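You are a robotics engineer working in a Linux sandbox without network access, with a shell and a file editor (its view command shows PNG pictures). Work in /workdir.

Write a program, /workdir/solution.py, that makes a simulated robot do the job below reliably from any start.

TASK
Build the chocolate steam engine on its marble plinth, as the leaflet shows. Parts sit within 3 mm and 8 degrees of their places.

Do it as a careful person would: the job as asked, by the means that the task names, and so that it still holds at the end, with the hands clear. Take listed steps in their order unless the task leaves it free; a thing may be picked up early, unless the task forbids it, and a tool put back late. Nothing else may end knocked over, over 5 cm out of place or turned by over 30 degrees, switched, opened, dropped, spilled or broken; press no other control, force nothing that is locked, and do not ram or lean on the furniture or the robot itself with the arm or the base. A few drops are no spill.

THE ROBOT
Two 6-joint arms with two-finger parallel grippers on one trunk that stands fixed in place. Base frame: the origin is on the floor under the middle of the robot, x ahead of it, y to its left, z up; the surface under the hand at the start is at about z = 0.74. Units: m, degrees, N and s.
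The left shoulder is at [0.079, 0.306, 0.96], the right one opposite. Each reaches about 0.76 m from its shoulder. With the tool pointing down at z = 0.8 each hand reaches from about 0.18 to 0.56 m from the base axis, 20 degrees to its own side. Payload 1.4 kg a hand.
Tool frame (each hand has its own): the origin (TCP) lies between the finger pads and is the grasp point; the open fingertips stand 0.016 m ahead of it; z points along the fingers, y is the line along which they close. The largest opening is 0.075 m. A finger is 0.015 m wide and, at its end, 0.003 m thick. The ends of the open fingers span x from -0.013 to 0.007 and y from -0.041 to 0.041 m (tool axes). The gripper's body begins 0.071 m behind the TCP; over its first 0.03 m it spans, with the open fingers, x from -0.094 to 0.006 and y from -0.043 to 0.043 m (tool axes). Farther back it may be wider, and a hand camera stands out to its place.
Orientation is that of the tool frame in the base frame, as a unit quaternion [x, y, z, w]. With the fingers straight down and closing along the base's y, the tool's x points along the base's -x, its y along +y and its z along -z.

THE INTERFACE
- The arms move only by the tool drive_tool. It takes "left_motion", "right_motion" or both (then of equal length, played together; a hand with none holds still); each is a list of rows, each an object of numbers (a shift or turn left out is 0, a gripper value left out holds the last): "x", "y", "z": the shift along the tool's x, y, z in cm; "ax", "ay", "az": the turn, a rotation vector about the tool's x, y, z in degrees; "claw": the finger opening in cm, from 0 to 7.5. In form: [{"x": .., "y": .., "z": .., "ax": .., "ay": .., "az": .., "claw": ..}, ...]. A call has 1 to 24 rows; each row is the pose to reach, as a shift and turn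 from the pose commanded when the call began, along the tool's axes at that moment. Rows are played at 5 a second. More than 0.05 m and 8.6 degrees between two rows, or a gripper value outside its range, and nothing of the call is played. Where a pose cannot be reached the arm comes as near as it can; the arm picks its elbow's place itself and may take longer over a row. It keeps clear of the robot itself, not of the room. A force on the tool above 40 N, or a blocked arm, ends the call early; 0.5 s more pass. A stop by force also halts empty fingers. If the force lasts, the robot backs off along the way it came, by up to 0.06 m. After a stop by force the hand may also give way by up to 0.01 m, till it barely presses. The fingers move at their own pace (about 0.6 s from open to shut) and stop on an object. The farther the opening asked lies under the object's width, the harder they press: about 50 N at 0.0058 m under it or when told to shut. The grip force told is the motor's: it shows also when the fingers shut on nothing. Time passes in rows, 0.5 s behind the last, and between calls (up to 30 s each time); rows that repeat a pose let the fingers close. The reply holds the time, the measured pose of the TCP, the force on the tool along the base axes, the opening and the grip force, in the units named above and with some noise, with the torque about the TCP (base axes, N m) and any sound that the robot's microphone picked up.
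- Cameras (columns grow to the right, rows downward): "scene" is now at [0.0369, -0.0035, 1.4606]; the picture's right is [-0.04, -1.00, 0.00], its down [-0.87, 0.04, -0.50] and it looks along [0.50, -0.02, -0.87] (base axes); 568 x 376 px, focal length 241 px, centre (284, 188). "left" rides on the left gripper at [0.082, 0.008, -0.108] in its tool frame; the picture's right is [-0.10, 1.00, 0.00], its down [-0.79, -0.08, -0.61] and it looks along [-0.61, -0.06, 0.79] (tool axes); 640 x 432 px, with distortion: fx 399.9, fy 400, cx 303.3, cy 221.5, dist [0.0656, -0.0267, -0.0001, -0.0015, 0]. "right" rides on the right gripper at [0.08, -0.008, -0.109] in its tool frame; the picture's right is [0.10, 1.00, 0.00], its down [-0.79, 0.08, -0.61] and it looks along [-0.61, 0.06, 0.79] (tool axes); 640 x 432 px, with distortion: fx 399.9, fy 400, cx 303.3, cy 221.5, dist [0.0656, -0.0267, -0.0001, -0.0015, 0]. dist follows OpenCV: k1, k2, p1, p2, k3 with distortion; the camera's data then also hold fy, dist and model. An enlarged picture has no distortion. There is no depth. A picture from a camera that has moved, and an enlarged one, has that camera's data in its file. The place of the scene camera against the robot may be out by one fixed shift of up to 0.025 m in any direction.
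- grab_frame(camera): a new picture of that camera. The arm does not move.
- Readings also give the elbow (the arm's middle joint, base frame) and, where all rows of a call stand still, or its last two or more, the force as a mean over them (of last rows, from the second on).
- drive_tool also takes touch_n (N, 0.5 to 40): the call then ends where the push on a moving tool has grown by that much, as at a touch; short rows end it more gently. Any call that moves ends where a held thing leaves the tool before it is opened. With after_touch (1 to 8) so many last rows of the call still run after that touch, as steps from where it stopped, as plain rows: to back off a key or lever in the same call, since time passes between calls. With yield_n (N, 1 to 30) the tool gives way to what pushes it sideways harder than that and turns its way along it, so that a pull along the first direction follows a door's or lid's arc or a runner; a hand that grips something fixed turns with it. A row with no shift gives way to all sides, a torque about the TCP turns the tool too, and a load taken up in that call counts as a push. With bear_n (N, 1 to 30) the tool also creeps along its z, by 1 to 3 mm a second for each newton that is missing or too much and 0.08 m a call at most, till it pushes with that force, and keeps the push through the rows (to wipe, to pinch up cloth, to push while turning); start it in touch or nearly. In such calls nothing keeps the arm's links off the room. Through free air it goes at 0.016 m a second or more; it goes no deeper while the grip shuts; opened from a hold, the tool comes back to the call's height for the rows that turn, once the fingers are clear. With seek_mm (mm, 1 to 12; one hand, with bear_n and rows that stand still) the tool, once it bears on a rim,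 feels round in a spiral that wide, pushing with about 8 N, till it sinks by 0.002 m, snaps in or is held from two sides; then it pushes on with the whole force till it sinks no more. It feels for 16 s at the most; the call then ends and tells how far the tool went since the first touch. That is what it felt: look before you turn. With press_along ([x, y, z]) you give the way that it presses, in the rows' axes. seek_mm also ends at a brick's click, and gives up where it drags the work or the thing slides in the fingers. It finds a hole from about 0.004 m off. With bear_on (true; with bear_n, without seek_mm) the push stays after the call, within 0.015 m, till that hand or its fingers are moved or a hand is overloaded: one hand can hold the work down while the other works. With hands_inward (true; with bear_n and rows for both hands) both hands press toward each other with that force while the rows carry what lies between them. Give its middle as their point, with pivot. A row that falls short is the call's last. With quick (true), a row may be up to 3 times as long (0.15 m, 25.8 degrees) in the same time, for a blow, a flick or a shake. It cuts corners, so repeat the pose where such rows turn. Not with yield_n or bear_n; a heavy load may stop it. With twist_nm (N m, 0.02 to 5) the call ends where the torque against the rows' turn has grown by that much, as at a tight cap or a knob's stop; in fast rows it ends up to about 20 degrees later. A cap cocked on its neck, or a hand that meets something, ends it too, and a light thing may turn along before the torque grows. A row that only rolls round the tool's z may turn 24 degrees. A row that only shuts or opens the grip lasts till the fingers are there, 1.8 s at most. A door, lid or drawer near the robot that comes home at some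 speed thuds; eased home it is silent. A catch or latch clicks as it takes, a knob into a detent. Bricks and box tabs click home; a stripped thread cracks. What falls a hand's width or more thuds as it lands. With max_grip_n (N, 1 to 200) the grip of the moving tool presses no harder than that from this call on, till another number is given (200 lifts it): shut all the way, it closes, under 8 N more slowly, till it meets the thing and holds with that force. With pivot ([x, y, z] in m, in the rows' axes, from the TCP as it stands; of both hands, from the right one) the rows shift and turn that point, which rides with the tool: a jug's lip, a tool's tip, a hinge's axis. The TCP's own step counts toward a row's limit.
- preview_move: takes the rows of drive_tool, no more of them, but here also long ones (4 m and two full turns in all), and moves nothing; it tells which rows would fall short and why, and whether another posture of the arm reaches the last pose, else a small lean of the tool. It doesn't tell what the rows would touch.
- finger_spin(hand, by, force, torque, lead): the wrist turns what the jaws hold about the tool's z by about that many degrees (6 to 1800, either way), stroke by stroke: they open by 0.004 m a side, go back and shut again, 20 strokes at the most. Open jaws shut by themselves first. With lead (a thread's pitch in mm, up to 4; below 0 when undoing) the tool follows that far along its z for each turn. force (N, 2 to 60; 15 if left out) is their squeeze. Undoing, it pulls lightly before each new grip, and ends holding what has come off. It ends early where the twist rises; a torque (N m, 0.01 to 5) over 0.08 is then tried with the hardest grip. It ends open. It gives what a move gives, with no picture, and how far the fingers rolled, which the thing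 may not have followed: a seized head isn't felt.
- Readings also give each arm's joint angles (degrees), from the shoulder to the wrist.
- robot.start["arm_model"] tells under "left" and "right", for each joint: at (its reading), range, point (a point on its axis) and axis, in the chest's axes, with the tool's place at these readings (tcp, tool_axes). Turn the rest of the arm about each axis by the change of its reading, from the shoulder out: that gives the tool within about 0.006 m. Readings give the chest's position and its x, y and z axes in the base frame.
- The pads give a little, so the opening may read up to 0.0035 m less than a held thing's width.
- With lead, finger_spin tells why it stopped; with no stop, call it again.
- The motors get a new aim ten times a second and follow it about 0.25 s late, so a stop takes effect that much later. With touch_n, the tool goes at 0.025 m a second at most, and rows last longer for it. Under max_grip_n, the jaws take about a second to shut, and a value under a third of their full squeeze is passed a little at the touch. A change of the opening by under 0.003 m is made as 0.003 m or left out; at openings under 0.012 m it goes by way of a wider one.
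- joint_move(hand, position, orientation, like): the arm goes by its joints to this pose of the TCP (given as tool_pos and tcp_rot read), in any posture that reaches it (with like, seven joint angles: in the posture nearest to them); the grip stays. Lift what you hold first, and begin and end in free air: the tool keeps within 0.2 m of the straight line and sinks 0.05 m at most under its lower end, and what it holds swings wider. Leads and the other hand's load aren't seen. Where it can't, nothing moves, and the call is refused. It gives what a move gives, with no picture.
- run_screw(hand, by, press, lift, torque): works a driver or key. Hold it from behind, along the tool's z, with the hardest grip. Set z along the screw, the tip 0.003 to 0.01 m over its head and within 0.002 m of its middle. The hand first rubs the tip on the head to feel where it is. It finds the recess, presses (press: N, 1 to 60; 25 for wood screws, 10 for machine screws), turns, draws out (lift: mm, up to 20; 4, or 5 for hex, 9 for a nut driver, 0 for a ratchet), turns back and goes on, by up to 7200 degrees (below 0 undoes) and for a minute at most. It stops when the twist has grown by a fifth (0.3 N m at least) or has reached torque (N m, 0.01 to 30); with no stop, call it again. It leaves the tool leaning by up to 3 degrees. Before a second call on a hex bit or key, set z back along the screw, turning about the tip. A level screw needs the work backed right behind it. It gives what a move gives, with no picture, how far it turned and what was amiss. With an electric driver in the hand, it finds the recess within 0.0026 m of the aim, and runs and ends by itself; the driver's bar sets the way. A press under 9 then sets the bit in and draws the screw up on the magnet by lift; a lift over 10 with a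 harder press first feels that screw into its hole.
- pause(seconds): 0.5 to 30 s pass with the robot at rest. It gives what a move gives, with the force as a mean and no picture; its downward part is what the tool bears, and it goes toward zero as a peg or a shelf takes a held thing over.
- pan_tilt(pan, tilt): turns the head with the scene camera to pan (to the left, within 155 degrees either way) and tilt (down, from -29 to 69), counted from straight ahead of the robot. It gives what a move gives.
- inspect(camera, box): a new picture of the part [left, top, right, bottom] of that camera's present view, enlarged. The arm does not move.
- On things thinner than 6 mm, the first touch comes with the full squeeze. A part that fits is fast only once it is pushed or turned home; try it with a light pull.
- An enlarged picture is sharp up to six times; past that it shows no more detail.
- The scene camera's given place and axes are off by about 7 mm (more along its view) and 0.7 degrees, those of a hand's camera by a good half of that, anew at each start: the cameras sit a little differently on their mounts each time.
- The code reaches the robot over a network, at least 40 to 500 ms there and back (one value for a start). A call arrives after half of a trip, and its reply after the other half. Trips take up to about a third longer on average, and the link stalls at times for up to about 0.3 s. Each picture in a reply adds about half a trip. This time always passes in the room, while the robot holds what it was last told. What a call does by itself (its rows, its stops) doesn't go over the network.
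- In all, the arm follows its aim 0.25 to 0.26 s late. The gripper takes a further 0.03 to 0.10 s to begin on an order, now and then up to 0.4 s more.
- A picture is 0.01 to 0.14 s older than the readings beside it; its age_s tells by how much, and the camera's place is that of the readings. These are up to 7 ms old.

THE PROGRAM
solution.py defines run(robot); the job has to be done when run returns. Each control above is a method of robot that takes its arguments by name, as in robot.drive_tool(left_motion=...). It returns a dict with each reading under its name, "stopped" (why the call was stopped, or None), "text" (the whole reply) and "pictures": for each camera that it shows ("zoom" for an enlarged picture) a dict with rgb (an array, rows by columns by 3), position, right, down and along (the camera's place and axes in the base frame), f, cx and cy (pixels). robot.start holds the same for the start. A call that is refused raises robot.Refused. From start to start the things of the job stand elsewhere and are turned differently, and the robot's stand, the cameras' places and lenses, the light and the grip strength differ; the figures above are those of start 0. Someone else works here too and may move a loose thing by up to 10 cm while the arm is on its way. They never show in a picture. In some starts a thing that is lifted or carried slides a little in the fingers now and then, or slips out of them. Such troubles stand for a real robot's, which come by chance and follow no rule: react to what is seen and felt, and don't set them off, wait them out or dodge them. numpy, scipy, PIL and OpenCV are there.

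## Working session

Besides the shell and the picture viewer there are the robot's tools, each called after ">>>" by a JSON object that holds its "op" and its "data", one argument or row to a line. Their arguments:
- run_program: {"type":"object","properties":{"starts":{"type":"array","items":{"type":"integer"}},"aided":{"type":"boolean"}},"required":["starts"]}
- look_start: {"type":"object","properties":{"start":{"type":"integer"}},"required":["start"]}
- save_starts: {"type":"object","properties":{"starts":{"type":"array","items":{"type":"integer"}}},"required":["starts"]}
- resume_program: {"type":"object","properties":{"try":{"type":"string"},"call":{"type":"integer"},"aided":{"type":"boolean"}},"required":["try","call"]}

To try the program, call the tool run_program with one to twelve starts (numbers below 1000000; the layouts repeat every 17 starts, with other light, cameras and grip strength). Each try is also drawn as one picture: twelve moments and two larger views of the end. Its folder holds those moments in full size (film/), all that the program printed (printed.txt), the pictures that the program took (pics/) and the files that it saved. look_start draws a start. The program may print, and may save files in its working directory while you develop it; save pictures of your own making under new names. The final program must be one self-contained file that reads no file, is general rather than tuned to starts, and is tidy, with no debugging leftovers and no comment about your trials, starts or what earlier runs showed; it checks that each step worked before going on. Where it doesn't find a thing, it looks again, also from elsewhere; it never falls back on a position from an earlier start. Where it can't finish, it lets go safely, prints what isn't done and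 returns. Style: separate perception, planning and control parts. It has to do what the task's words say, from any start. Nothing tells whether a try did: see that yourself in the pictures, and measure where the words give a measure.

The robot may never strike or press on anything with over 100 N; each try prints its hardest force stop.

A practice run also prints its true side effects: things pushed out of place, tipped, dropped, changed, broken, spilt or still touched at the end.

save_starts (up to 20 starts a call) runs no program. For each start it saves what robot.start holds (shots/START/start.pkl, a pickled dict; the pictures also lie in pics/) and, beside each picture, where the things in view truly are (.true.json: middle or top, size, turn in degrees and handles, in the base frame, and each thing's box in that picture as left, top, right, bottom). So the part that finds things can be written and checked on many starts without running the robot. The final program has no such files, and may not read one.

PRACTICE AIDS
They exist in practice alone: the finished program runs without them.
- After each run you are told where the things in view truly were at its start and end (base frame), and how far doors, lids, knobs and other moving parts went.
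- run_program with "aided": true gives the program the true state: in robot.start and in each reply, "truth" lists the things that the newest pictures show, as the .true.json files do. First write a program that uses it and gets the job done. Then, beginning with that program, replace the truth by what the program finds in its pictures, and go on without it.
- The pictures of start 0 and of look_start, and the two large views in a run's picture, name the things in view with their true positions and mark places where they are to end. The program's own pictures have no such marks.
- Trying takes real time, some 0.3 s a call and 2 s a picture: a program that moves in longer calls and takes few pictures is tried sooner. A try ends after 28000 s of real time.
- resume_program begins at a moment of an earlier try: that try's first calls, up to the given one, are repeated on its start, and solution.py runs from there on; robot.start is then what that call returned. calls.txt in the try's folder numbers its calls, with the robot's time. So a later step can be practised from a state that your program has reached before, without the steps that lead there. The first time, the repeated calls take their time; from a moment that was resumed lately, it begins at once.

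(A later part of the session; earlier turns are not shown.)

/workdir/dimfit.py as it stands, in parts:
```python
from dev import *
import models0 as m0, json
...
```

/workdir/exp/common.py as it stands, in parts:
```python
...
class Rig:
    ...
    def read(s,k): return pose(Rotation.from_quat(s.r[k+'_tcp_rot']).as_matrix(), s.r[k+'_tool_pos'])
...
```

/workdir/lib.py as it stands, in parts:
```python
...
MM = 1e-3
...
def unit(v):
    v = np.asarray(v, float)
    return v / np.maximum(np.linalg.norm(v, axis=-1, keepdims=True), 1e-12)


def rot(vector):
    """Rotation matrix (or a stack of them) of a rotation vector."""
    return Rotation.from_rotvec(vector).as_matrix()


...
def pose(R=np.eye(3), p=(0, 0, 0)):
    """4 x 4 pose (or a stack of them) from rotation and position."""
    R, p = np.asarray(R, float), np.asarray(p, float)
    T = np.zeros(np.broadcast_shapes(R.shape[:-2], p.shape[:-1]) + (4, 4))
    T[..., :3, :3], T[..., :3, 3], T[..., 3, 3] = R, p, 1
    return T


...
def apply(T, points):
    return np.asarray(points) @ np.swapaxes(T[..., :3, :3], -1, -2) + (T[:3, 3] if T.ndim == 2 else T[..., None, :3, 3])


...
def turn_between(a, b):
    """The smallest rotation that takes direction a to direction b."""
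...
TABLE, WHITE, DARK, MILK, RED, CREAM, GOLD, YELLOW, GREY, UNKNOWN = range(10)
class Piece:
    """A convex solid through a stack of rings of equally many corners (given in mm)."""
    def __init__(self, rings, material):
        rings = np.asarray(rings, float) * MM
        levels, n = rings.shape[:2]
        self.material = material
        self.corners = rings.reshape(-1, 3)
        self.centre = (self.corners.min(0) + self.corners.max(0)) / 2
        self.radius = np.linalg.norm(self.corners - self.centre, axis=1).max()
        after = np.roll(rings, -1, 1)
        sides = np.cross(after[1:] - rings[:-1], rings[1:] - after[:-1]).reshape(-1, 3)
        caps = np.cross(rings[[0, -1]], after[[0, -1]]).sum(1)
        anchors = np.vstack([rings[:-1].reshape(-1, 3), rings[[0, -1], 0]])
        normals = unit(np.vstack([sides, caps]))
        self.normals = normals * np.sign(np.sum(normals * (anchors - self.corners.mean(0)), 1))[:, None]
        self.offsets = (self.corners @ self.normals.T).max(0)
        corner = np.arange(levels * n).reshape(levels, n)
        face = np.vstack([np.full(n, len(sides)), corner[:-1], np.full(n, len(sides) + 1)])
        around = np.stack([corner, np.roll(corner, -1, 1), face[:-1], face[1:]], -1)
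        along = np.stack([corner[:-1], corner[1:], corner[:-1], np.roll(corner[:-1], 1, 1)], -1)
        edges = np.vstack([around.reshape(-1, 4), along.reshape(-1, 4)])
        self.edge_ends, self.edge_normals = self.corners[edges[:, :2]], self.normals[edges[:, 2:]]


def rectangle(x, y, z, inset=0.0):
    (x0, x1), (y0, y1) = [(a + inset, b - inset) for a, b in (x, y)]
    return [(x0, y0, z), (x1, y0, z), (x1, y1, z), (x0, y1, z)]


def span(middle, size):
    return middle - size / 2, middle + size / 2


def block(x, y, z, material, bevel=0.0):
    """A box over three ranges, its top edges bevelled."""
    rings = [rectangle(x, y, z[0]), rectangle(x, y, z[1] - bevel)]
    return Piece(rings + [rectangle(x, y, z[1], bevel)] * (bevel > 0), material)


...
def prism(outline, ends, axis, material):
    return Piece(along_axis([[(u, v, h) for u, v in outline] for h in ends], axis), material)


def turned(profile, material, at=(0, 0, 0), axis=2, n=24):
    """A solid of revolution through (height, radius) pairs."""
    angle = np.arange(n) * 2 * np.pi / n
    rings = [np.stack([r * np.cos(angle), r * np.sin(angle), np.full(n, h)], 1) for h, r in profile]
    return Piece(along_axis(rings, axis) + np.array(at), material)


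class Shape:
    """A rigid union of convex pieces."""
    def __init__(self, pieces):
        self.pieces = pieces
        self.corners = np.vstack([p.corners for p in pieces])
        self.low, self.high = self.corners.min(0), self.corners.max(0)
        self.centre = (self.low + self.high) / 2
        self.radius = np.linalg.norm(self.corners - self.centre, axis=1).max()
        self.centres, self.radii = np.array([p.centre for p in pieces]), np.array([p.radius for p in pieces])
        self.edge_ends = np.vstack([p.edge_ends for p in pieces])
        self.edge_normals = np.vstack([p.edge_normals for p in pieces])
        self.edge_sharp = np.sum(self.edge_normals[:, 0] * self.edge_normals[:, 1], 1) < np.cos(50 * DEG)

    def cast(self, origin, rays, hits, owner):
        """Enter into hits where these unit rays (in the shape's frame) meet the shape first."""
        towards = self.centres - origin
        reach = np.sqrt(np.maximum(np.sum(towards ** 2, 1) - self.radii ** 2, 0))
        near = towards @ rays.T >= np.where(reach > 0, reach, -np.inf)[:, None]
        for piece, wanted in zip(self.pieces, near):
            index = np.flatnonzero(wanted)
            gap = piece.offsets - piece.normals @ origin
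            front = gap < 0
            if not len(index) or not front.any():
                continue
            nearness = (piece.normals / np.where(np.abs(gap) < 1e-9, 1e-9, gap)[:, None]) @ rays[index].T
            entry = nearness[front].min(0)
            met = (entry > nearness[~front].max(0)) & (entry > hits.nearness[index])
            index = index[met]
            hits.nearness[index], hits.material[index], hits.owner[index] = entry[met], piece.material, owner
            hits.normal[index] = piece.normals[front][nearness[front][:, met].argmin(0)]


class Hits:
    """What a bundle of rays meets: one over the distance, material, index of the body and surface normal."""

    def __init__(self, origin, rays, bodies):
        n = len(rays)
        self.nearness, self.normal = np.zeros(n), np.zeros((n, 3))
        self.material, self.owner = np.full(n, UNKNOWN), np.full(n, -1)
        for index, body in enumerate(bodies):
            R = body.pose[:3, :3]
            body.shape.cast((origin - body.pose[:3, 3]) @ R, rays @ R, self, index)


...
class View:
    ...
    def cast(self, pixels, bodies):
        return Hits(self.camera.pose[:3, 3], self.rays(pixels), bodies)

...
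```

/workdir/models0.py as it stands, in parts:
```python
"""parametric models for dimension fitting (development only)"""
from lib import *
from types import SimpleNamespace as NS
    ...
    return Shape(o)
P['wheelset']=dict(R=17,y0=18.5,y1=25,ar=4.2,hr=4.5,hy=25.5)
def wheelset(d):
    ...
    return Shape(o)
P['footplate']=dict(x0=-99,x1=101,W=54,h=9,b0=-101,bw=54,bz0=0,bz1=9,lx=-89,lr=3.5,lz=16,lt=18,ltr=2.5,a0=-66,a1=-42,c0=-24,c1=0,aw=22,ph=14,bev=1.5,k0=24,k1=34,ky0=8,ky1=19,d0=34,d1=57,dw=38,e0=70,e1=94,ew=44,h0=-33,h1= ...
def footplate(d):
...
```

```bash
cd /workdir && mkdir -p old && cp lib.py old/lib0.py && sed -i 's/^from lib import \*/from old.lib0 import */' dev.py models0.py && cp dev.py old/dev0.py && sed -i 's/^from dev import \*/from old.dev0 import */' dimfit.py && sed -i 's/^from old.lib0 import \*/from lib import */' dev.py && python3 - <<'EOF'
s=open('/workdir/src/30_solids.py').read()
s=s.replace("""        self.centre = (self.corners.min(0) + self.corners.max(0)) / 2
        self.radius = np.linalg.norm(self.corners - self.centre, axis=1).max()
        after""","""        self.low, self.high = self.corners.min(0), self.corners.max(0)
        self.centre = (self.low + self.high) / 2
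        self.radius = np.linalg.norm(self.corners - self.centre, axis=1).max()
        after""")
s=s[:s.index("class Hits:")].rstrip()+'''

    def distance(self, points, far):
        """Signed distance of points from the shape, never overstated, and cut off at far (one value a point)."""
        result = np.array(far, float)
        near = np.flatnonzero(np.maximum(self.low - points, points - self.high).max(1) < far)
        for piece in self.pieces if len(near) else ():
            to_box = np.maximum(piece.low - points[near], points[near] - piece.high)
            to_box = np.linalg.norm(np.maximum(to_box, 0), axis=1) + np.minimum(to_box.max(1), 0)
            close = to_box < result[near]
            index = near[close]
            to_faces = (points[index] @ piece.normals.T - piece.offsets).max(1, initial=-1.0)
            result[index] = np.minimum(result[index], np.maximum(to_faces, to_box[close]))
        return result

    def surface_points(self, spacing):
        """Points about that far apart along the shape's edges."""
        share = np.linspace(0, 1, int(2 * self.radius / spacing) + 2)[:, None, None]
        points = (self.edge_ends[:, 0] * share + self.edge_ends[:, 1] * (1 - share)).reshape(-1, 3)
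        return points[np.unique(np.round(points / spacing), axis=0, return_index=True)[1]]


def spread_of(shift_sd, turn_sd):
    """Covariance of a pose step from its standard deviations (one or three for each)."""
    return np.diag(np.concatenate([np.broadcast_to(shift_sd, 3), np.broadcast_to(turn_sd, 3)]) ** 2)


@dataclass(eq=False)
class Body:
    """A pose with, unless it is a camera's, a shape; spread is the pose's covariance in its own axes."""
    pose: np.ndarray
    shape: Shape = None
    spread: np.ndarray = None

    @property
    def centre(self):
        return apply(self.pose, self.shape.centre)

    @property
    def corners(self):
        return apply(self.pose, self.shape.corners)


class Hits:
    """What a bundle of rays meets: one over the distance, material, index of the body and surface normal."""

    def __init__(self, origin, rays, bodies):
        n = len(rays)
        self.nearness, self.normal = np.zeros(n), np.zeros((n, 3))
        self.material, self.owner = np.full(n, UNKNOWN), np.full(n, -1)
        for index, body in enumerate(bodies):
            R = body.pose[:3, :3]
            body.shape.cast((origin - body.pose[:3, 3]) @ R, rays @ R, self, index)
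'''
s=s.replace("""        for piece, wanted in zip(self.pieces, near):
            index = np.flatnonzero(wanted)
            gap = piece.offsets - piece.normals @ origin
            front = gap < 0
            if not len(index) or not front.any():
""","""        for k in np.flatnonzero(near.any(1)):
            piece, index = self.pieces[k], np.flatnonzero(near[k])
            gap = piece.offsets - piece.normals @ origin
            front = gap < 0
            if not front.any():
""")
open('/workdir/src/30_solids.py','w').write(s)
EOF
cat > src/40_catalogue.py <<'EOF'


# ======================================================================================
# Catalogue: the parts, where the leaflet puts them, and the hand
# (lengths in mm; x runs from the engine's front to its rear, z is up)
# ======================================================================================

TABLE_Z, BOARD_HEIGHT = 0.74, 6 * MM
BOTH = (-1, 1)


def peg(x, foot, top, radius):
    return turned([(foot, radius), (top - 1.6, radius), (top, radius - 1.6)], CREAM, (x, 0, 0), n=16)


def mirrored(side, a, b):
    return sorted((side * a, side * b))


def plinth_shape():
    pieces = [block(span(0, 250), span(0, 109.6), (0, 18.9), WHITE), block((109, 118.3), span(0, 59.1), (26.8, 41), RED)]
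    pieces += [block(span(30.15 * (k - 3.5), 11.9), span(0, 80), (18.9, 21.6), MILK) for k in range(8)]
    pieces += [block(span(0, 236.2), span(22.6 * s, 7.2), (21.6, 26), DARK) for s in BOTH]
    for x in (slot + 8.4 * s for slot in AXLES for s in BOTH):
        outline = [(18.9, x - 3.1), (44.1, x - 3.1), (47.6, x), (44.1, x + 3.1), (18.9, x + 3.1)]
        pieces.append(prism(outline, span(0, 34.3), 1, DARK))
    for x in (-32.3, 26):
        pieces += [block(span(x, 15.7), span(0, 27.7), (18.9, 61.8), DARK), peg(x, 61.8, 69.3, 4.2)]
    return Shape(pieces)


def wheelset_shape():
    pieces = [turned([(-18.6, 4.2), (18.6, 4.2)], DARK, axis=1, n=16)]
    for s in BOTH:
        pieces += [turned([(18.6 * s, 16.6), (25 * s, 16.6)], RED, axis=1, n=32),
                   turned([(25 * s, 4.7), (25.6 * s, 4.7)], GOLD, axis=1, n=12)]
    return Shape(pieces)


def footplate_shape():
    pads = [((-67.65, -40.4), span(0, 22.3)), ((-20.4, 6.85), span(0, 22.3)), ((26.4, 37), (8, 19.75)),
            ((37, 59.55), span(0, 39.5)), ((71.15, 95.3), span(0, 45.4))]
    pieces = [block((-99, 101), span(0, 53.9), (0, 8.8), DARK), block((-101.1, -99), span(0, 53.9), (0, 8.8), RED),
              peg(-89.7, 8.8, 18, 3.65)]
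    return Shape(pieces + [block(x, y, (8.8, 15.2), CREAM, bevel=1.6) for x, y in pads])


def boiler_shape():
    axis = dict(at=(0, 0, 25.7), axis=0, n=32)
    pieces = [turned([(-46, 19.6), (-44.7, 20.95), (44.7, 20.95), (46, 19.6)], MILK, **axis),
              turned([(-46.7, 17.1), (-45, 17.1)], DARK, **axis), block((-42.3, 41.2), span(0, 31), (0, 11.4), MILK)]
    pieces += [turned([(x - 1.55, 21.5), (x + 1.55, 21.5)], GOLD, **axis) for x in (-17.85, 12.25, 41.35)]
    for x in BOILER_PEGS:
        pieces += [turned([(40, 9.5), (47.7, 9.5)], MILK, (x, 0, 0), n=16), peg(x, 47.7, 56.9, 3.63)]
    return Shape(pieces)


def walls(length, width, thickness, heights, material):
    x, y = length / 2, width / 2
    return [piece for s in BOTH for piece in (block(mirrored(s, x - thickness, x), (-y, y), heights, material),
                                              block((-x, x), mirrored(s, y - thickness, y), heights, material))]


def cab_shape():
    pieces = walls(42.3, 48.3, 3.83, (0, 29.8), RED) + walls(42.3, 48.3, 3.83, (47.5, 55.9), RED)
    for s, t in itertools.product(BOTH, BOTH):
        pieces += [block(mirrored(s, 17.32, 21.15), mirrored(t, 14.4, 24.15), (29.8, 47.5), RED),
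                   block(mirrored(s, 12.4, 21.15), mirrored(t, 20.32, 24.15), (29.8, 47.5), RED)]
    return Shape(pieces)


def bunker_shape():
    return Shape(walls(32.1, 53.2, 3.25, (0, 23.6), MILK) + [block(span(0, 31), span(0, 52), (7, 10.8), MILK),
                                                             block(span(0, 31), span(0, 2.5), (10.8, 19.9), MILK)])


def roof_shape():
    arch = [(-27, 7), (27, 7), (27, 10.5), (14.9, 15.9), (0, 17.4), (-14.9, 15.9), (-27, 10.5)]
    return Shape([prism(arch, span(0, 48), 0, CREAM), block(span(0, 33.2), span(0, 39.2), (0, 7), CREAM)])


def leaflet_shape():
    return Shape([prism([(0, 0), (267, 154), (0, 308)], span(0, 432), 1, WHITE)])


def turns_about(axis, count):
    return pose(rot(np.arange(count)[:, None] * 2 * np.pi / count * axis))


@dataclass(eq=False)
class Kind:
    """A sort of part. It can rest with any of downs pointing down; a pinch is (point, closing axis, width, cost)."""
    name: str
    shape: Shape
    symmetries: np.ndarray
    downs: list
    pinches: list
    grip_n: float = 10

    def rests(self):
        """Its poses of rest, with the middle over the origin of a level floor."""
        for down in self.downs:
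            R = turn_between(down, -Z)
            middle = R @ self.shape.centre
            yield pose(R, [-middle[0], -middle[1], -(self.shape.corners @ R[2]).min()])

    def turned_rests(self, step):
        """The poses of rest at all headings, that far apart, which its symmetries leave distinct."""
        for rest in self.rests():
            keeps_level = np.sum(self.symmetries[:, :3, :3] @ rest[2, :3] @ rest[2, :3] > 0.999)
            yield pose(rot(np.arange(0, 2 * np.pi / keeps_level - 1e-6, step)[:, None] * Z)) @ rest


def round_kind(name, profiles, material, downs, pinches, grip_n=8):
    return Kind(name, Shape([turned(profile, material) for profile in profiles]), turns_about(Z, 24), downs,
                [((0, 0, height), Y, width, cost) for height, width, cost in pinches], grip_n)


AXLES, BOILER_PEGS = (-56.2, -8.2, 56.2), (-32.4, -2.3, 26.85)
ONCE, TWICE = turns_about(Z, 1), turns_about(Z, 2)
LEAFLET = Kind("leaflet", leaflet_shape(), ONCE, [-Z], [])
PLINTH = Kind("plinth", plinth_shape(), ONCE, [-Z], [])
WHEELSET = Kind("wheelset", wheelset_shape(), (TWICE[:, None] @ turns_about(Y, 24)).reshape(-1, 4, 4), [-Z, Y],
                [((0, 0, 0), Y, 51.2, 0), ((0, 21.8, 0), X, 33.2, 1), ((0, 0, 0), X, 8.4, 1)])
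FOOTPLATE = Kind("footplate", footplate_shape(), ONCE, [-Z, Z, Y, -Y],
                 [((x, 0, 6), s * Y, 53.9, (x / 22) ** 2) for x in (0, -18, 18, -40, 40, -75, 75) for s in BOTH], 25)
BOILER = Kind("boiler", boiler_shape(), ONCE, [-Z, X, -X, (0, 1, -0.26), (0, -1, -0.26)],
              [((x, 0, 25.7), s * Y, 42, (x / 18) ** 2) for x in (0, -12, 12, -30, 30) for s in BOTH]
              + [((-2.3, 0, 28.4), s * Z, 56.9, 2) for s in BOTH], 25)
CAB = Kind("cab", cab_shape(), TWICE, [-Z, Z, X, Y],
           [((0, 0, z), axis, width, cost) for axis, width in ((X, 42.3), (Y, 48.3))
            for z, cost in ((26, 0), (50, 0.5), (10, 0.5))]
           + [((s * 12, 0, 52), Y, 48.3, 2) for s in BOTH] + [((0, s * 14, 52), X, 42.3, 2) for s in BOTH], 12)
BUNKER = Kind("bunker", bunker_shape(), TWICE, [-Z, Z, X, Y],
              [((0, 0, z), axis, width, cost) for axis, width in ((X, 32.1), (Y, 53.2)) for z, cost in ((12, 0), (19, 0.3))]
              + [((s * 9, 0, 19), Y, 53.2, 2) for s in BOTH] + [((0, s * 16, 19), X, 32.1, 2) for s in BOTH], 12)
ROOF = Kind("roof", roof_shape(), TWICE, [-Z, Z, X],
            [((0, 0, 12), X, 48, 0), ((0, 0, 9), Y, 54, 1)]
            + [((0, s * 14, 12), X, 48, 2) for s in BOTH] + [((s * 15, 0, 9), Y, 54, 2.5) for s in BOTH], 12)
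FUNNEL = round_kind("funnel", [[(0, 8.65), (21.8, 8.65)], [(21.8, 8.65), (31.5, 12.6), (37.3, 13)]], DARK,
                    [-Z, Z, (1, 0, -0.125)], [(33, 25.8, 0), (12, 17.3, 0)])
STEAM_DOME = round_kind("steam dome", [[(0, 11.4), (12.6, 11.4), (18.5, 9.1), (20.7, 6.5), (22, 3)]], GOLD,
                        [-Z, X], [(8, 22.8, 0)])
SAND_DOME = round_kind("sand dome", [[(0, 9), (12.9, 9), (17, 5)]], CREAM, [-Z, Z, X], [(8.5, 18, 0)])
LAMP = round_kind("lamp", [[(0, 8), (15.9, 8), (20.8, 4)]], YELLOW, [-Z, Z, X], [(10, 16, 0)])
TRUFFLE = round_kind("truffle", [[(0, 7.9), (3, 10), (17.9, 10), (23, 7.8), (24, 3)]], DARK, [-Z, X],
                     [(12, 20, 0), (17, 20, 0.2)], 5)


@dataclass(eq=False)
class Seat:
    """Where a part goes on its carrier, and how far above that it first meets what guides it."""
    kind: Kind
    carrier: Kind
    place: tuple
    entry: float


STEPS = [[Seat(WHEELSET, PLINTH, (x, 0, 42.6), 20) for x in AXLES],
         [Seat(FOOTPLATE, PLINTH, (-4.05, 0, 61.8), 7.5)],
         [Seat(BOILER, FOOTPLATE, (-29.85, 0, 8.8), 6.5)],
         [Seat(BUNKER, FOOTPLATE, (83.2, 0, 8.8), 6.5), Seat(CAB, FOOTPLATE, (43, 0, 8.8), 6.5)],
         [Seat(LAMP, FOOTPLATE, (-89.7, 0, 8.8), 9.2)]
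         + [Seat(kind, BOILER, (x, 0, 47.7), 9.2) for kind, x in zip((FUNNEL, STEAM_DOME, SAND_DOME), BOILER_PEGS)],
         [Seat(TRUFFLE, BUNKER, (0, 12.3 * s, 10.8), 13) for s in BOTH] + [Seat(ROOF, CAB, (0, 0, 48.9), 7)]]
SEATS = [seat for step in STEPS for seat in step]

# Sections of a finger across the tool's z: z, least and greatest x, inner and outer face from the pad
FINGER = np.array([(16, -1, 4.4, 0, 2.9), (13, -6.9, 6, 0, 2.7), (0, -18.3, 6, 0, 5), (-10, -26.4, 6, 0.4, 6.7),
                   (-16, -31.4, 6, 0.7, 8.4), (-22, -36.1, 6, 0.9, 11.1), (-35, -52.4, 6, 2.8, 16.5),
                   (-46, -94, 6, 3, 26), (-62, -94, 6, 3.5, 28)])
CAMERA_MOUNTS = {"left": ((80, 7.8, -108.5), (-0.098, 0.995, 0), (-0.609, -0.0595, 0.791)),
                 "right": ((80, -7.8, -109.5), (0.098, 0.995, 0), (-0.609, 0.0595, 0.791))}


def camera_pose(position, right, along):
    along = unit(along)
    down = unit(np.cross(along, right))
    return pose(np.stack([np.cross(down, along), down, along], 1), position)


def nominal_mount(side):
    position, right, along = CAMERA_MOUNTS[side]
    return camera_pose(np.array(position) * MM, right, along)


def finger_shape(gap, sections=len(FINGER)):
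    """The two fingers at that opening (in m), in the tool frame, from the tip back to the given section."""
    pieces = []
    for s in BOTH:
        rings = [rectangle((x0, x1), mirrored(s, gap / MM / 2 + inner, gap / MM / 2 + outer), z)
                 for z, x0, x1, inner, outer in FINGER[:sections]]
        pieces += [Piece(rings[k:k + 2], GREY) for k in range(sections - 1)]
    return Shape(pieces)


PALM = Shape([block((-95, 8), span(0, 140), (-85, -58), GREY)])
EOF
git init -q 2>/dev/null; echo ok
```

```text
ok
```

```bash
cd /workdir && ls -la . src exp old tmp | head -120 && cat build.py && cat src/10_geometry.py src/20_kinematics.py
```

```text
.:
total 132
drwxr-xr-x 10 agent agent  4096 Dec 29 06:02 .
drwxr-xr-x 22 root  root   4096 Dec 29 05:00 ..
-rw-r--r--  1 agent agent   366 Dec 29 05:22 build.py
-rw-r--r--  1 agent agent   966 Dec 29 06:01 colfit.py
-rw-r--r--  1 agent agent  1998 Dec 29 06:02 dev.py
-rw-r--r--  1 agent agent  4148 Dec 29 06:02 dimfit.py
-rw-r--r--  1 agent agent  3491 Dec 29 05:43 dims.json
drwxr-xr-x  2 agent agent  4096 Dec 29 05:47 exp
-rw-r--r--  1 agent agent   526 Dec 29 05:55 finger.json
-rw-r--r--  1 agent agent  1091 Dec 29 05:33 grid.py
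-rw-r--r--  1 agent agent 18680 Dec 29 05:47 lib.py
-rw-r--r--  1 agent agent  6695 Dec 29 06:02 models0.py
-rw-r--r--  1 agent agent   526 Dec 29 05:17 mont.py
drwxr-xr-x  2 agent agent  4096 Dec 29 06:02 old
drwxr-xr-x  2 agent agent  4096 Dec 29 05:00 pics
drwxr-xr-x 16 agent agent  4096 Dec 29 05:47 runs
drwxr-xr-x 23 agent agent  4096 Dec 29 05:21 shots
-rw-r--r--  1 agent agent 24202 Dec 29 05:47 solution.py
drwxr-xr-x  2 agent agent  4096 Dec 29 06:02 src
drwxr-xr-x  3 agent agent  4096 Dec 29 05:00 start0
drwxr-xr-x  2 agent agent  4096 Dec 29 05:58 tmp

exp:
total 32
drwxr-xr-x  2 agent agent 4096 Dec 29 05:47 .
drwxr-xr-x 10 agent agent 4096 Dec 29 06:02 ..
-rw-r--r--  1 agent agent 4321 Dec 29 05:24 common.py
-rw-r--r--  1 agent agent 1022 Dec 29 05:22 e1.py
-rw-r--r--  1 agent agent 1083 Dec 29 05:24 e2.py
-rw-r--r--  1 agent agent 2006 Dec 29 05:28 e3.py
-rw-r--r--  1 agent agent 1197 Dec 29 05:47 e4.py

old:
total 32
drwxr-xr-x  2 agent agent  4096 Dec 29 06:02 .
drwxr-xr-x 10 agent agent  4096 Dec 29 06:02 ..
-rw-r--r--  1 agent agent  2003 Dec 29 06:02 dev0.py
-rw-r--r--  1 agent agent 18680 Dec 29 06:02 lib0.py

src:
total 48
drwxr-xr-x  2 agent agent 4096 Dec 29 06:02 .
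drwxr-xr-x 10 agent agent 4096 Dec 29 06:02 ..
-rw-r--r--  1 agent agent 2452 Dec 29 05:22 10_geometry.py
-rw-r--r--  1 agent agent 2772 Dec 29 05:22 20_kinematics.py
-rw-r--r--  1 agent agent 7015 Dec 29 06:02 30_solids.py
-rw-r--r--  1 agent agent 9832 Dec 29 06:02 40_catalogue.py
-rw-r--r--  1 agent agent 8297 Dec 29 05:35 50_fitting.py

tmp:
total 25348
drwxr-xr-x  2 agent agent     4096 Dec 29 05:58 .
drwxr-xr-x 10 agent agent     4096 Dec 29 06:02 ..
-rw-r--r--  1 agent agent  1447799 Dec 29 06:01 a.png
-rw-r--r--  1 agent agent  1828626 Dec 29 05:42 b.png
-rw-r--r--  1 agent agent 12559069 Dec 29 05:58 col.pkl
-rw-r--r--  1 agent agent   962223 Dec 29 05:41 fit_bunker.png
-rw-r--r--  1 agent agent  1716861 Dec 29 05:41 fit_cab.png
-rw-r--r--  1 agent agent   818074 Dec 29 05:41 fit_funnel.png
-rw-r--r--  1 agent agent   834708 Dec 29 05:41 fit_lamp.png
-rw-r--r--  1 agent agent   956571 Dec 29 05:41 fit_roof.png
-rw-r--r--  1 agent agent   936266 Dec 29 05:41 fit_sand.png
-rw-r--r--  1 agent agent   934079 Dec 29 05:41 fit_steam.png
-rw-r--r--  1 agent agent   845308 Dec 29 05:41 fit_truffle.png
-rw-r--r--  1 agent agent  1943639 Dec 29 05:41 fit_wheelset.png
-rw-r--r--  1 agent agent      588 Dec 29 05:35 foot.py
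-rw-r--r--  1 agent agent   130561 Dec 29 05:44 rec.pkl
-rw-r--r--  1 agent agent      857 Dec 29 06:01 t.py
"""build.py [main.py] : concatenate src/*.py (+ an experiment) into solution.py; lib.py is always the plain library."""
import sys,glob
parts=''.join(open(f).read() for f in sorted(glob.glob('/workdir/src/*.py')))
open('/workdir/lib.py','w').write(parts)
extra=''.join('\n\n'+open(f).read() for f in sys.argv[1:])
open('/workdir/solution.py','w').write(parts+extra)
import itertools
from dataclasses import dataclass, field

import cv2
import numpy as np
from scipy import ndimage
from scipy.spatial import ConvexHull
from scipy.spatial.transform import Rotation

MM = 1e-3
DEG = np.pi / 180
X, Y, Z = np.eye(3)


# ======================================================================================
# Geometry
# ======================================================================================

def unit(v):
    v = np.asarray(v, float)
    return v / np.maximum(np.linalg.norm(v, axis=-1, keepdims=True), 1e-12)


def rot(vector):
    """Rotation matrix (or a stack of them) of a rotation vector."""
    return Rotation.from_rotvec(vector).as_matrix()


def rotvec(R):
    return Rotation.from_matrix(R).as_rotvec()


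def pose(R=np.eye(3), p=(0, 0, 0)):
    """4 x 4 pose (or a stack of them) from rotation and position."""
    R, p = np.asarray(R, float), np.asarray(p, float)
    T = np.zeros(np.broadcast_shapes(R.shape[:-2], p.shape[:-1]) + (4, 4))
    T[..., :3, :3], T[..., :3, 3], T[..., 3, 3] = R, p, 1
    return T


def shift(p):
    return pose(p=p)


def inv(T):
    Rt = np.swapaxes(T[..., :3, :3], -1, -2)
    return pose(Rt, -(Rt @ T[..., :3, 3:])[..., 0])


def apply(T, points):
    return np.asarray(points) @ np.swapaxes(T[..., :3, :3], -1, -2) + (T[:3, 3] if T.ndim == 2 else T[..., None, :3, 3])


def step_pose(d):
    """Pose of a small step: three shifts and a rotation vector."""
    return pose(rot(d[..., 3:]), d[..., :3])


def pose_step(T):
    return np.concatenate([T[..., :3, 3], rotvec(T[..., :3, :3])], -1)


def turn_between(a, b):
    """The smallest rotation that takes direction a to direction b."""
    a, b = unit(a), unit(b)
    axis = np.cross(a, b)
    if np.linalg.norm(axis) < 1e-9 and a @ b < 0:
        axis = np.cross(a, X if abs(a[0]) < 0.9 else Y) * 1e-9
    return rot(unit(axis) * np.arctan2(np.linalg.norm(axis), a @ b))


def angle_between(a, b):
    return np.arccos(np.clip(np.sum(unit(a) * unit(b), -1), -1, 1))


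def pose_gap(A, B):
    """Distance and angle between two poses."""
    d = pose_step(inv(A) @ B)
    return np.linalg.norm(d[..., :3], axis=-1), np.linalg.norm(d[..., 3:], axis=-1)


def blend(A, B, share):
    """Poses on the straight way from A to B."""
    share = np.asarray(share, float)[..., None]
    turn = rotvec(A[:3, :3].T @ B[:3, :3])
    return pose(A[:3, :3] @ rot(share * turn), A[:3, 3] + share * (B[:3, 3] - A[:3, 3]))


# ======================================================================================
# Arm kinematics
# ======================================================================================

SIDES = ("left", "right")
ARM_BASE = {"left": np.array([0.06, 0.3, 0.96]), "right": np.array([0.06, -0.3, 0.96])}
SHOULDER_OUT, UPPER_ARM, FOREARM, WRIST_LINK = 0.02, 0.264, np.array([0.245, 0, 0.06]), 0.074
WRIST_TO_TCP = np.array([0.044, 0, 0.1663])
TOOL_AT_ZERO = np.array([[0, 0, 1], [0, 1, 0], [-1, 0, 0]], float)
# base yaw, shoulder, elbow, wrist pitch, wrist yaw, roll; the elbow is straight at 14 degrees
JOINT_LOW = np.array([-140, -88, 14, -88, -88, -118]) * DEG
JOINT_HIGH = np.array([140, 118, 175, 88, 88, 118]) * DEG


def arm_chain(side, q):
    """Shoulder, elbow, wrist and hand centre (..., 4, 3) and the tool pose at joint angles q."""
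    q = np.asarray(q, float)
    shape = q.shape[:-1]
    q = q.reshape(-1, 6)
    base = rot(q[:, :1] * Z)
    upper = base @ rot(q[:, 1:2] * Y)
    fore = upper @ rot((q[:, 2:3] - np.pi / 2) * Y)
    link = fore @ rot(q[:, 3:4] * Y)
    tool = link @ rot(q[:, 4:5] * Z) @ rot(q[:, 5:6] * X) @ TOOL_AT_ZERO
    steps = [ARM_BASE[side] + base @ X * SHOULDER_OUT, upper @ Z * UPPER_ARM, fore @ FOREARM, link @ X * WRIST_LINK]
    points = np.cumsum(np.stack(steps, 1), 1)
    return points.reshape(shape + (4, 3)), pose(tool, points[:, 3] + tool @ WRIST_TO_TCP).reshape(shape + (4, 4))


def forward(side, q):
    return arm_chain(side, q)[1]


def inverse(side, T):
    """Joint angles (elbow up) for tool poses, and the room left to the nearest limit (negative: out of reach)."""
    shape = T.shape[:-2]
    T = T.reshape(-1, 4, 4)
    centre = T[:, :3, 3] - T[:, :3, :3] @ WRIST_TO_TCP - ARM_BASE[side]
    yaw = np.arctan2(centre[:, 1], centre[:, 0])
    M = rot(-yaw[:, None] * Z) @ T[:, :3, :3] @ TOOL_AT_ZERO.T
    pitch = np.arctan2(-M[:, 2, 0], M[:, 0, 0])
    out = np.hypot(centre[:, 0], centre[:, 1]) - SHOULDER_OUT - WRIST_LINK * np.cos(pitch)
    up = centre[:, 2] + WRIST_LINK * np.sin(pitch)
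    fore, crank = np.linalg.norm(FOREARM), np.arctan2(FOREARM[2], FOREARM[0])
    cos_bend = (out ** 2 + up ** 2 - UPPER_ARM ** 2 - fore ** 2) / (2 * UPPER_ARM * fore)
    bend = np.arccos(np.clip(cos_bend, -1, 1))
    shoulder = np.arctan2(out, up) - np.arctan2(fore * np.sin(bend), UPPER_ARM + fore * np.cos(bend))
    elbow = bend + crank
    wrist = (pitch - shoulder - elbow + 1.5 * np.pi) % (2 * np.pi) - np.pi
    q = np.stack([yaw, shoulder, elbow, wrist, np.arcsin(np.clip(M[:, 1, 0], -1, 1)),
                  np.arctan2(-M[:, 1, 2], M[:, 1, 1])], -1)
    room = np.minimum(q - JOINT_LOW, JOINT_HIGH - q).min(-1) - np.maximum(cos_bend - 1, 0)
    return q.reshape(shape + (6,)), room.reshape(shape)
```

```bash
cd /workdir && cat src/30_solids.py
```

```text
# ======================================================================================
# Solid models: unions of convex pieces
# ======================================================================================

TABLE, WHITE, DARK, MILK, RED, CREAM, GOLD, YELLOW, GREY, UNKNOWN = range(10)


class Piece:
    """A convex solid through a stack of rings of equally many corners (given in mm)."""

    def __init__(self, rings, material):
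        rings = np.asarray(rings, float) * MM
        levels, n = rings.shape[:2]
        self.material = material
        self.corners = rings.reshape(-1, 3)
        self.low, self.high = self.corners.min(0), self.corners.max(0)
        self.centre = (self.low + self.high) / 2
        self.radius = np.linalg.norm(self.corners - self.centre, axis=1).max()
        after = np.roll(rings, -1, 1)
        sides = np.cross(after[1:] - rings[:-1], rings[1:] - after[:-1]).reshape(-1, 3)
        caps = np.cross(rings[[0, -1]], after[[0, -1]]).sum(1)
        anchors = np.vstack([rings[:-1].reshape(-1, 3), rings[[0, -1], 0]])
        normals = unit(np.vstack([sides, caps]))
        self.normals = normals * np.sign(np.sum(normals * (anchors - self.corners.mean(0)), 1))[:, None]
        self.offsets = (self.corners @ self.normals.T).max(0)
        corner = np.arange(levels * n).reshape(levels, n)
        face = np.vstack([np.full(n, len(sides)), corner[:-1], np.full(n, len(sides) + 1)])
        around = np.stack([corner, np.roll(corner, -1, 1), face[:-1], face[1:]], -1)
        along = np.stack([corner[:-1], corner[1:], corner[:-1], np.roll(corner[:-1], 1, 1)], -1)
        edges = np.vstack([around.reshape(-1, 4), along.reshape(-1, 4)])
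        self.edge_ends, self.edge_normals = self.corners[edges[:, :2]], self.normals[edges[:, 2:]]


def rectangle(x, y, z, inset=0.0):
    (x0, x1), (y0, y1) = [(a + inset, b - inset) for a, b in (x, y)]
    return [(x0, y0, z), (x1, y0, z), (x1, y1, z), (x0, y1, z)]


def span(middle, size):
    return middle - size / 2, middle + size / 2


def block(x, y, z, material, bevel=0.0):
    """A box over three ranges, its top edges bevelled."""
    rings = [rectangle(x, y, z[0]), rectangle(x, y, z[1] - bevel)]
    return Piece(rings + [rectangle(x, y, z[1], bevel)] * (bevel > 0), material)


def along_axis(points, axis):
    """Points given as (u, v, height), with the height laid along axis 0, 1 or 2."""
    return np.roll(points, axis + 1, -1)


def prism(outline, ends, axis, material):
    return Piece(along_axis([[(u, v, h) for u, v in outline] for h in ends], axis), material)


def turned(profile, material, at=(0, 0, 0), axis=2, n=24):
    """A solid of revolution through (height, radius) pairs."""
    angle = np.arange(n) * 2 * np.pi / n
    rings = [np.stack([r * np.cos(angle), r * np.sin(angle), np.full(n, h)], 1) for h, r in profile]
    return Piece(along_axis(rings, axis) + np.array(at), material)


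class Shape:
    """A rigid union of convex pieces."""

    def __init__(self, pieces):
        self.pieces = pieces
        self.corners = np.vstack([p.corners for p in pieces])
        self.low, self.high = self.corners.min(0), self.corners.max(0)
        self.centre = (self.low + self.high) / 2
        self.radius = np.linalg.norm(self.corners - self.centre, axis=1).max()
        self.centres, self.radii = np.array([p.centre for p in pieces]), np.array([p.radius for p in pieces])
        self.edge_ends = np.vstack([p.edge_ends for p in pieces])
        self.edge_normals = np.vstack([p.edge_normals for p in pieces])
        self.edge_sharp = np.sum(self.edge_normals[:, 0] * self.edge_normals[:, 1], 1) < np.cos(50 * DEG)

    def cast(self, origin, rays, hits, owner):
        """Enter into hits where these unit rays (in the shape's frame) meet the shape first."""
        towards = self.centres - origin
        reach = np.sqrt(np.maximum(np.sum(towards ** 2, 1) - self.radii ** 2, 0))
        near = towards @ rays.T >= np.where(reach > 0, reach, -np.inf)[:, None]
        for k in np.flatnonzero(near.any(1)):
            piece, index = self.pieces[k], np.flatnonzero(near[k])
            gap = piece.offsets - piece.normals @ origin
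            front = gap < 0
            if not front.any():
                continue
            nearness = (piece.normals / np.where(np.abs(gap) < 1e-9, 1e-9, gap)[:, None]) @ rays[index].T
            entry = nearness[front].min(0)
            met = (entry > nearness[~front].max(0)) & (entry > hits.nearness[index])
            index = index[met]
            hits.nearness[index], hits.material[index], hits.owner[index] = entry[met], piece.material, owner
            hits.normal[index] = piece.normals[front][nearness[front][:, met].argmin(0)]

    def distance(self, points, far):
        """Signed distance of points from the shape, never overstated, and cut off at far (one value a point)."""
        result = np.array(far, float)
        near = np.flatnonzero(np.maximum(self.low - points, points - self.high).max(1) < far)
        for piece in self.pieces if len(near) else ():
            to_box = np.maximum(piece.low - points[near], points[near] - piece.high)
            to_box = np.linalg.norm(np.maximum(to_box, 0), axis=1) + np.minimum(to_box.max(1), 0)
            close = to_box < result[near]
            index = near[close]
            to_faces = (points[index] @ piece.normals.T - piece.offsets).max(1, initial=-1.0)
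            result[index] = np.minimum(result[index], np.maximum(to_faces, to_box[close]))
        return result

    def surface_points(self, spacing):
        """Points about that far apart along the shape's edges."""
        share = np.linspace(0, 1, int(2 * self.radius / spacing) + 2)[:, None, None]
        points = (self.edge_ends[:, 0] * share + self.edge_ends[:, 1] * (1 - share)).reshape(-1, 3)
        return points[np.unique(np.round(points / spacing), axis=0, return_index=True)[1]]


def spread_of(shift_sd, turn_sd):
    """Covariance of a pose step from its standard deviations (one or three for each)."""
    return np.diag(np.concatenate([np.broadcast_to(shift_sd, 3), np.broadcast_to(turn_sd, 3)]) ** 2)


@dataclass(eq=False)
class Body:
    """A pose with, unless it is a camera's, a shape; spread is the pose's covariance in its own axes."""
    pose: np.ndarray
    shape: Shape = None
    spread: np.ndarray = None

    @property
    def centre(self):
        return apply(self.pose, self.shape.centre)

    @property
    def corners(self):
        return apply(self.pose, self.shape.corners)


class Hits:
    """What a bundle of rays meets: one over the distance, material, index of the body and surface normal."""

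    def __init__(self, origin, rays, bodies):
        n = len(rays)
        self.nearness, self.normal = np.zeros(n), np.zeros((n, 3))
        self.material, self.owner = np.full(n, UNKNOWN), np.full(n, -1)
        for index, body in enumerate(bodies):
            R = body.pose[:3, :3]
            body.shape.cast((origin - body.pose[:3, 3]) @ R, rays @ R, self, index)
```

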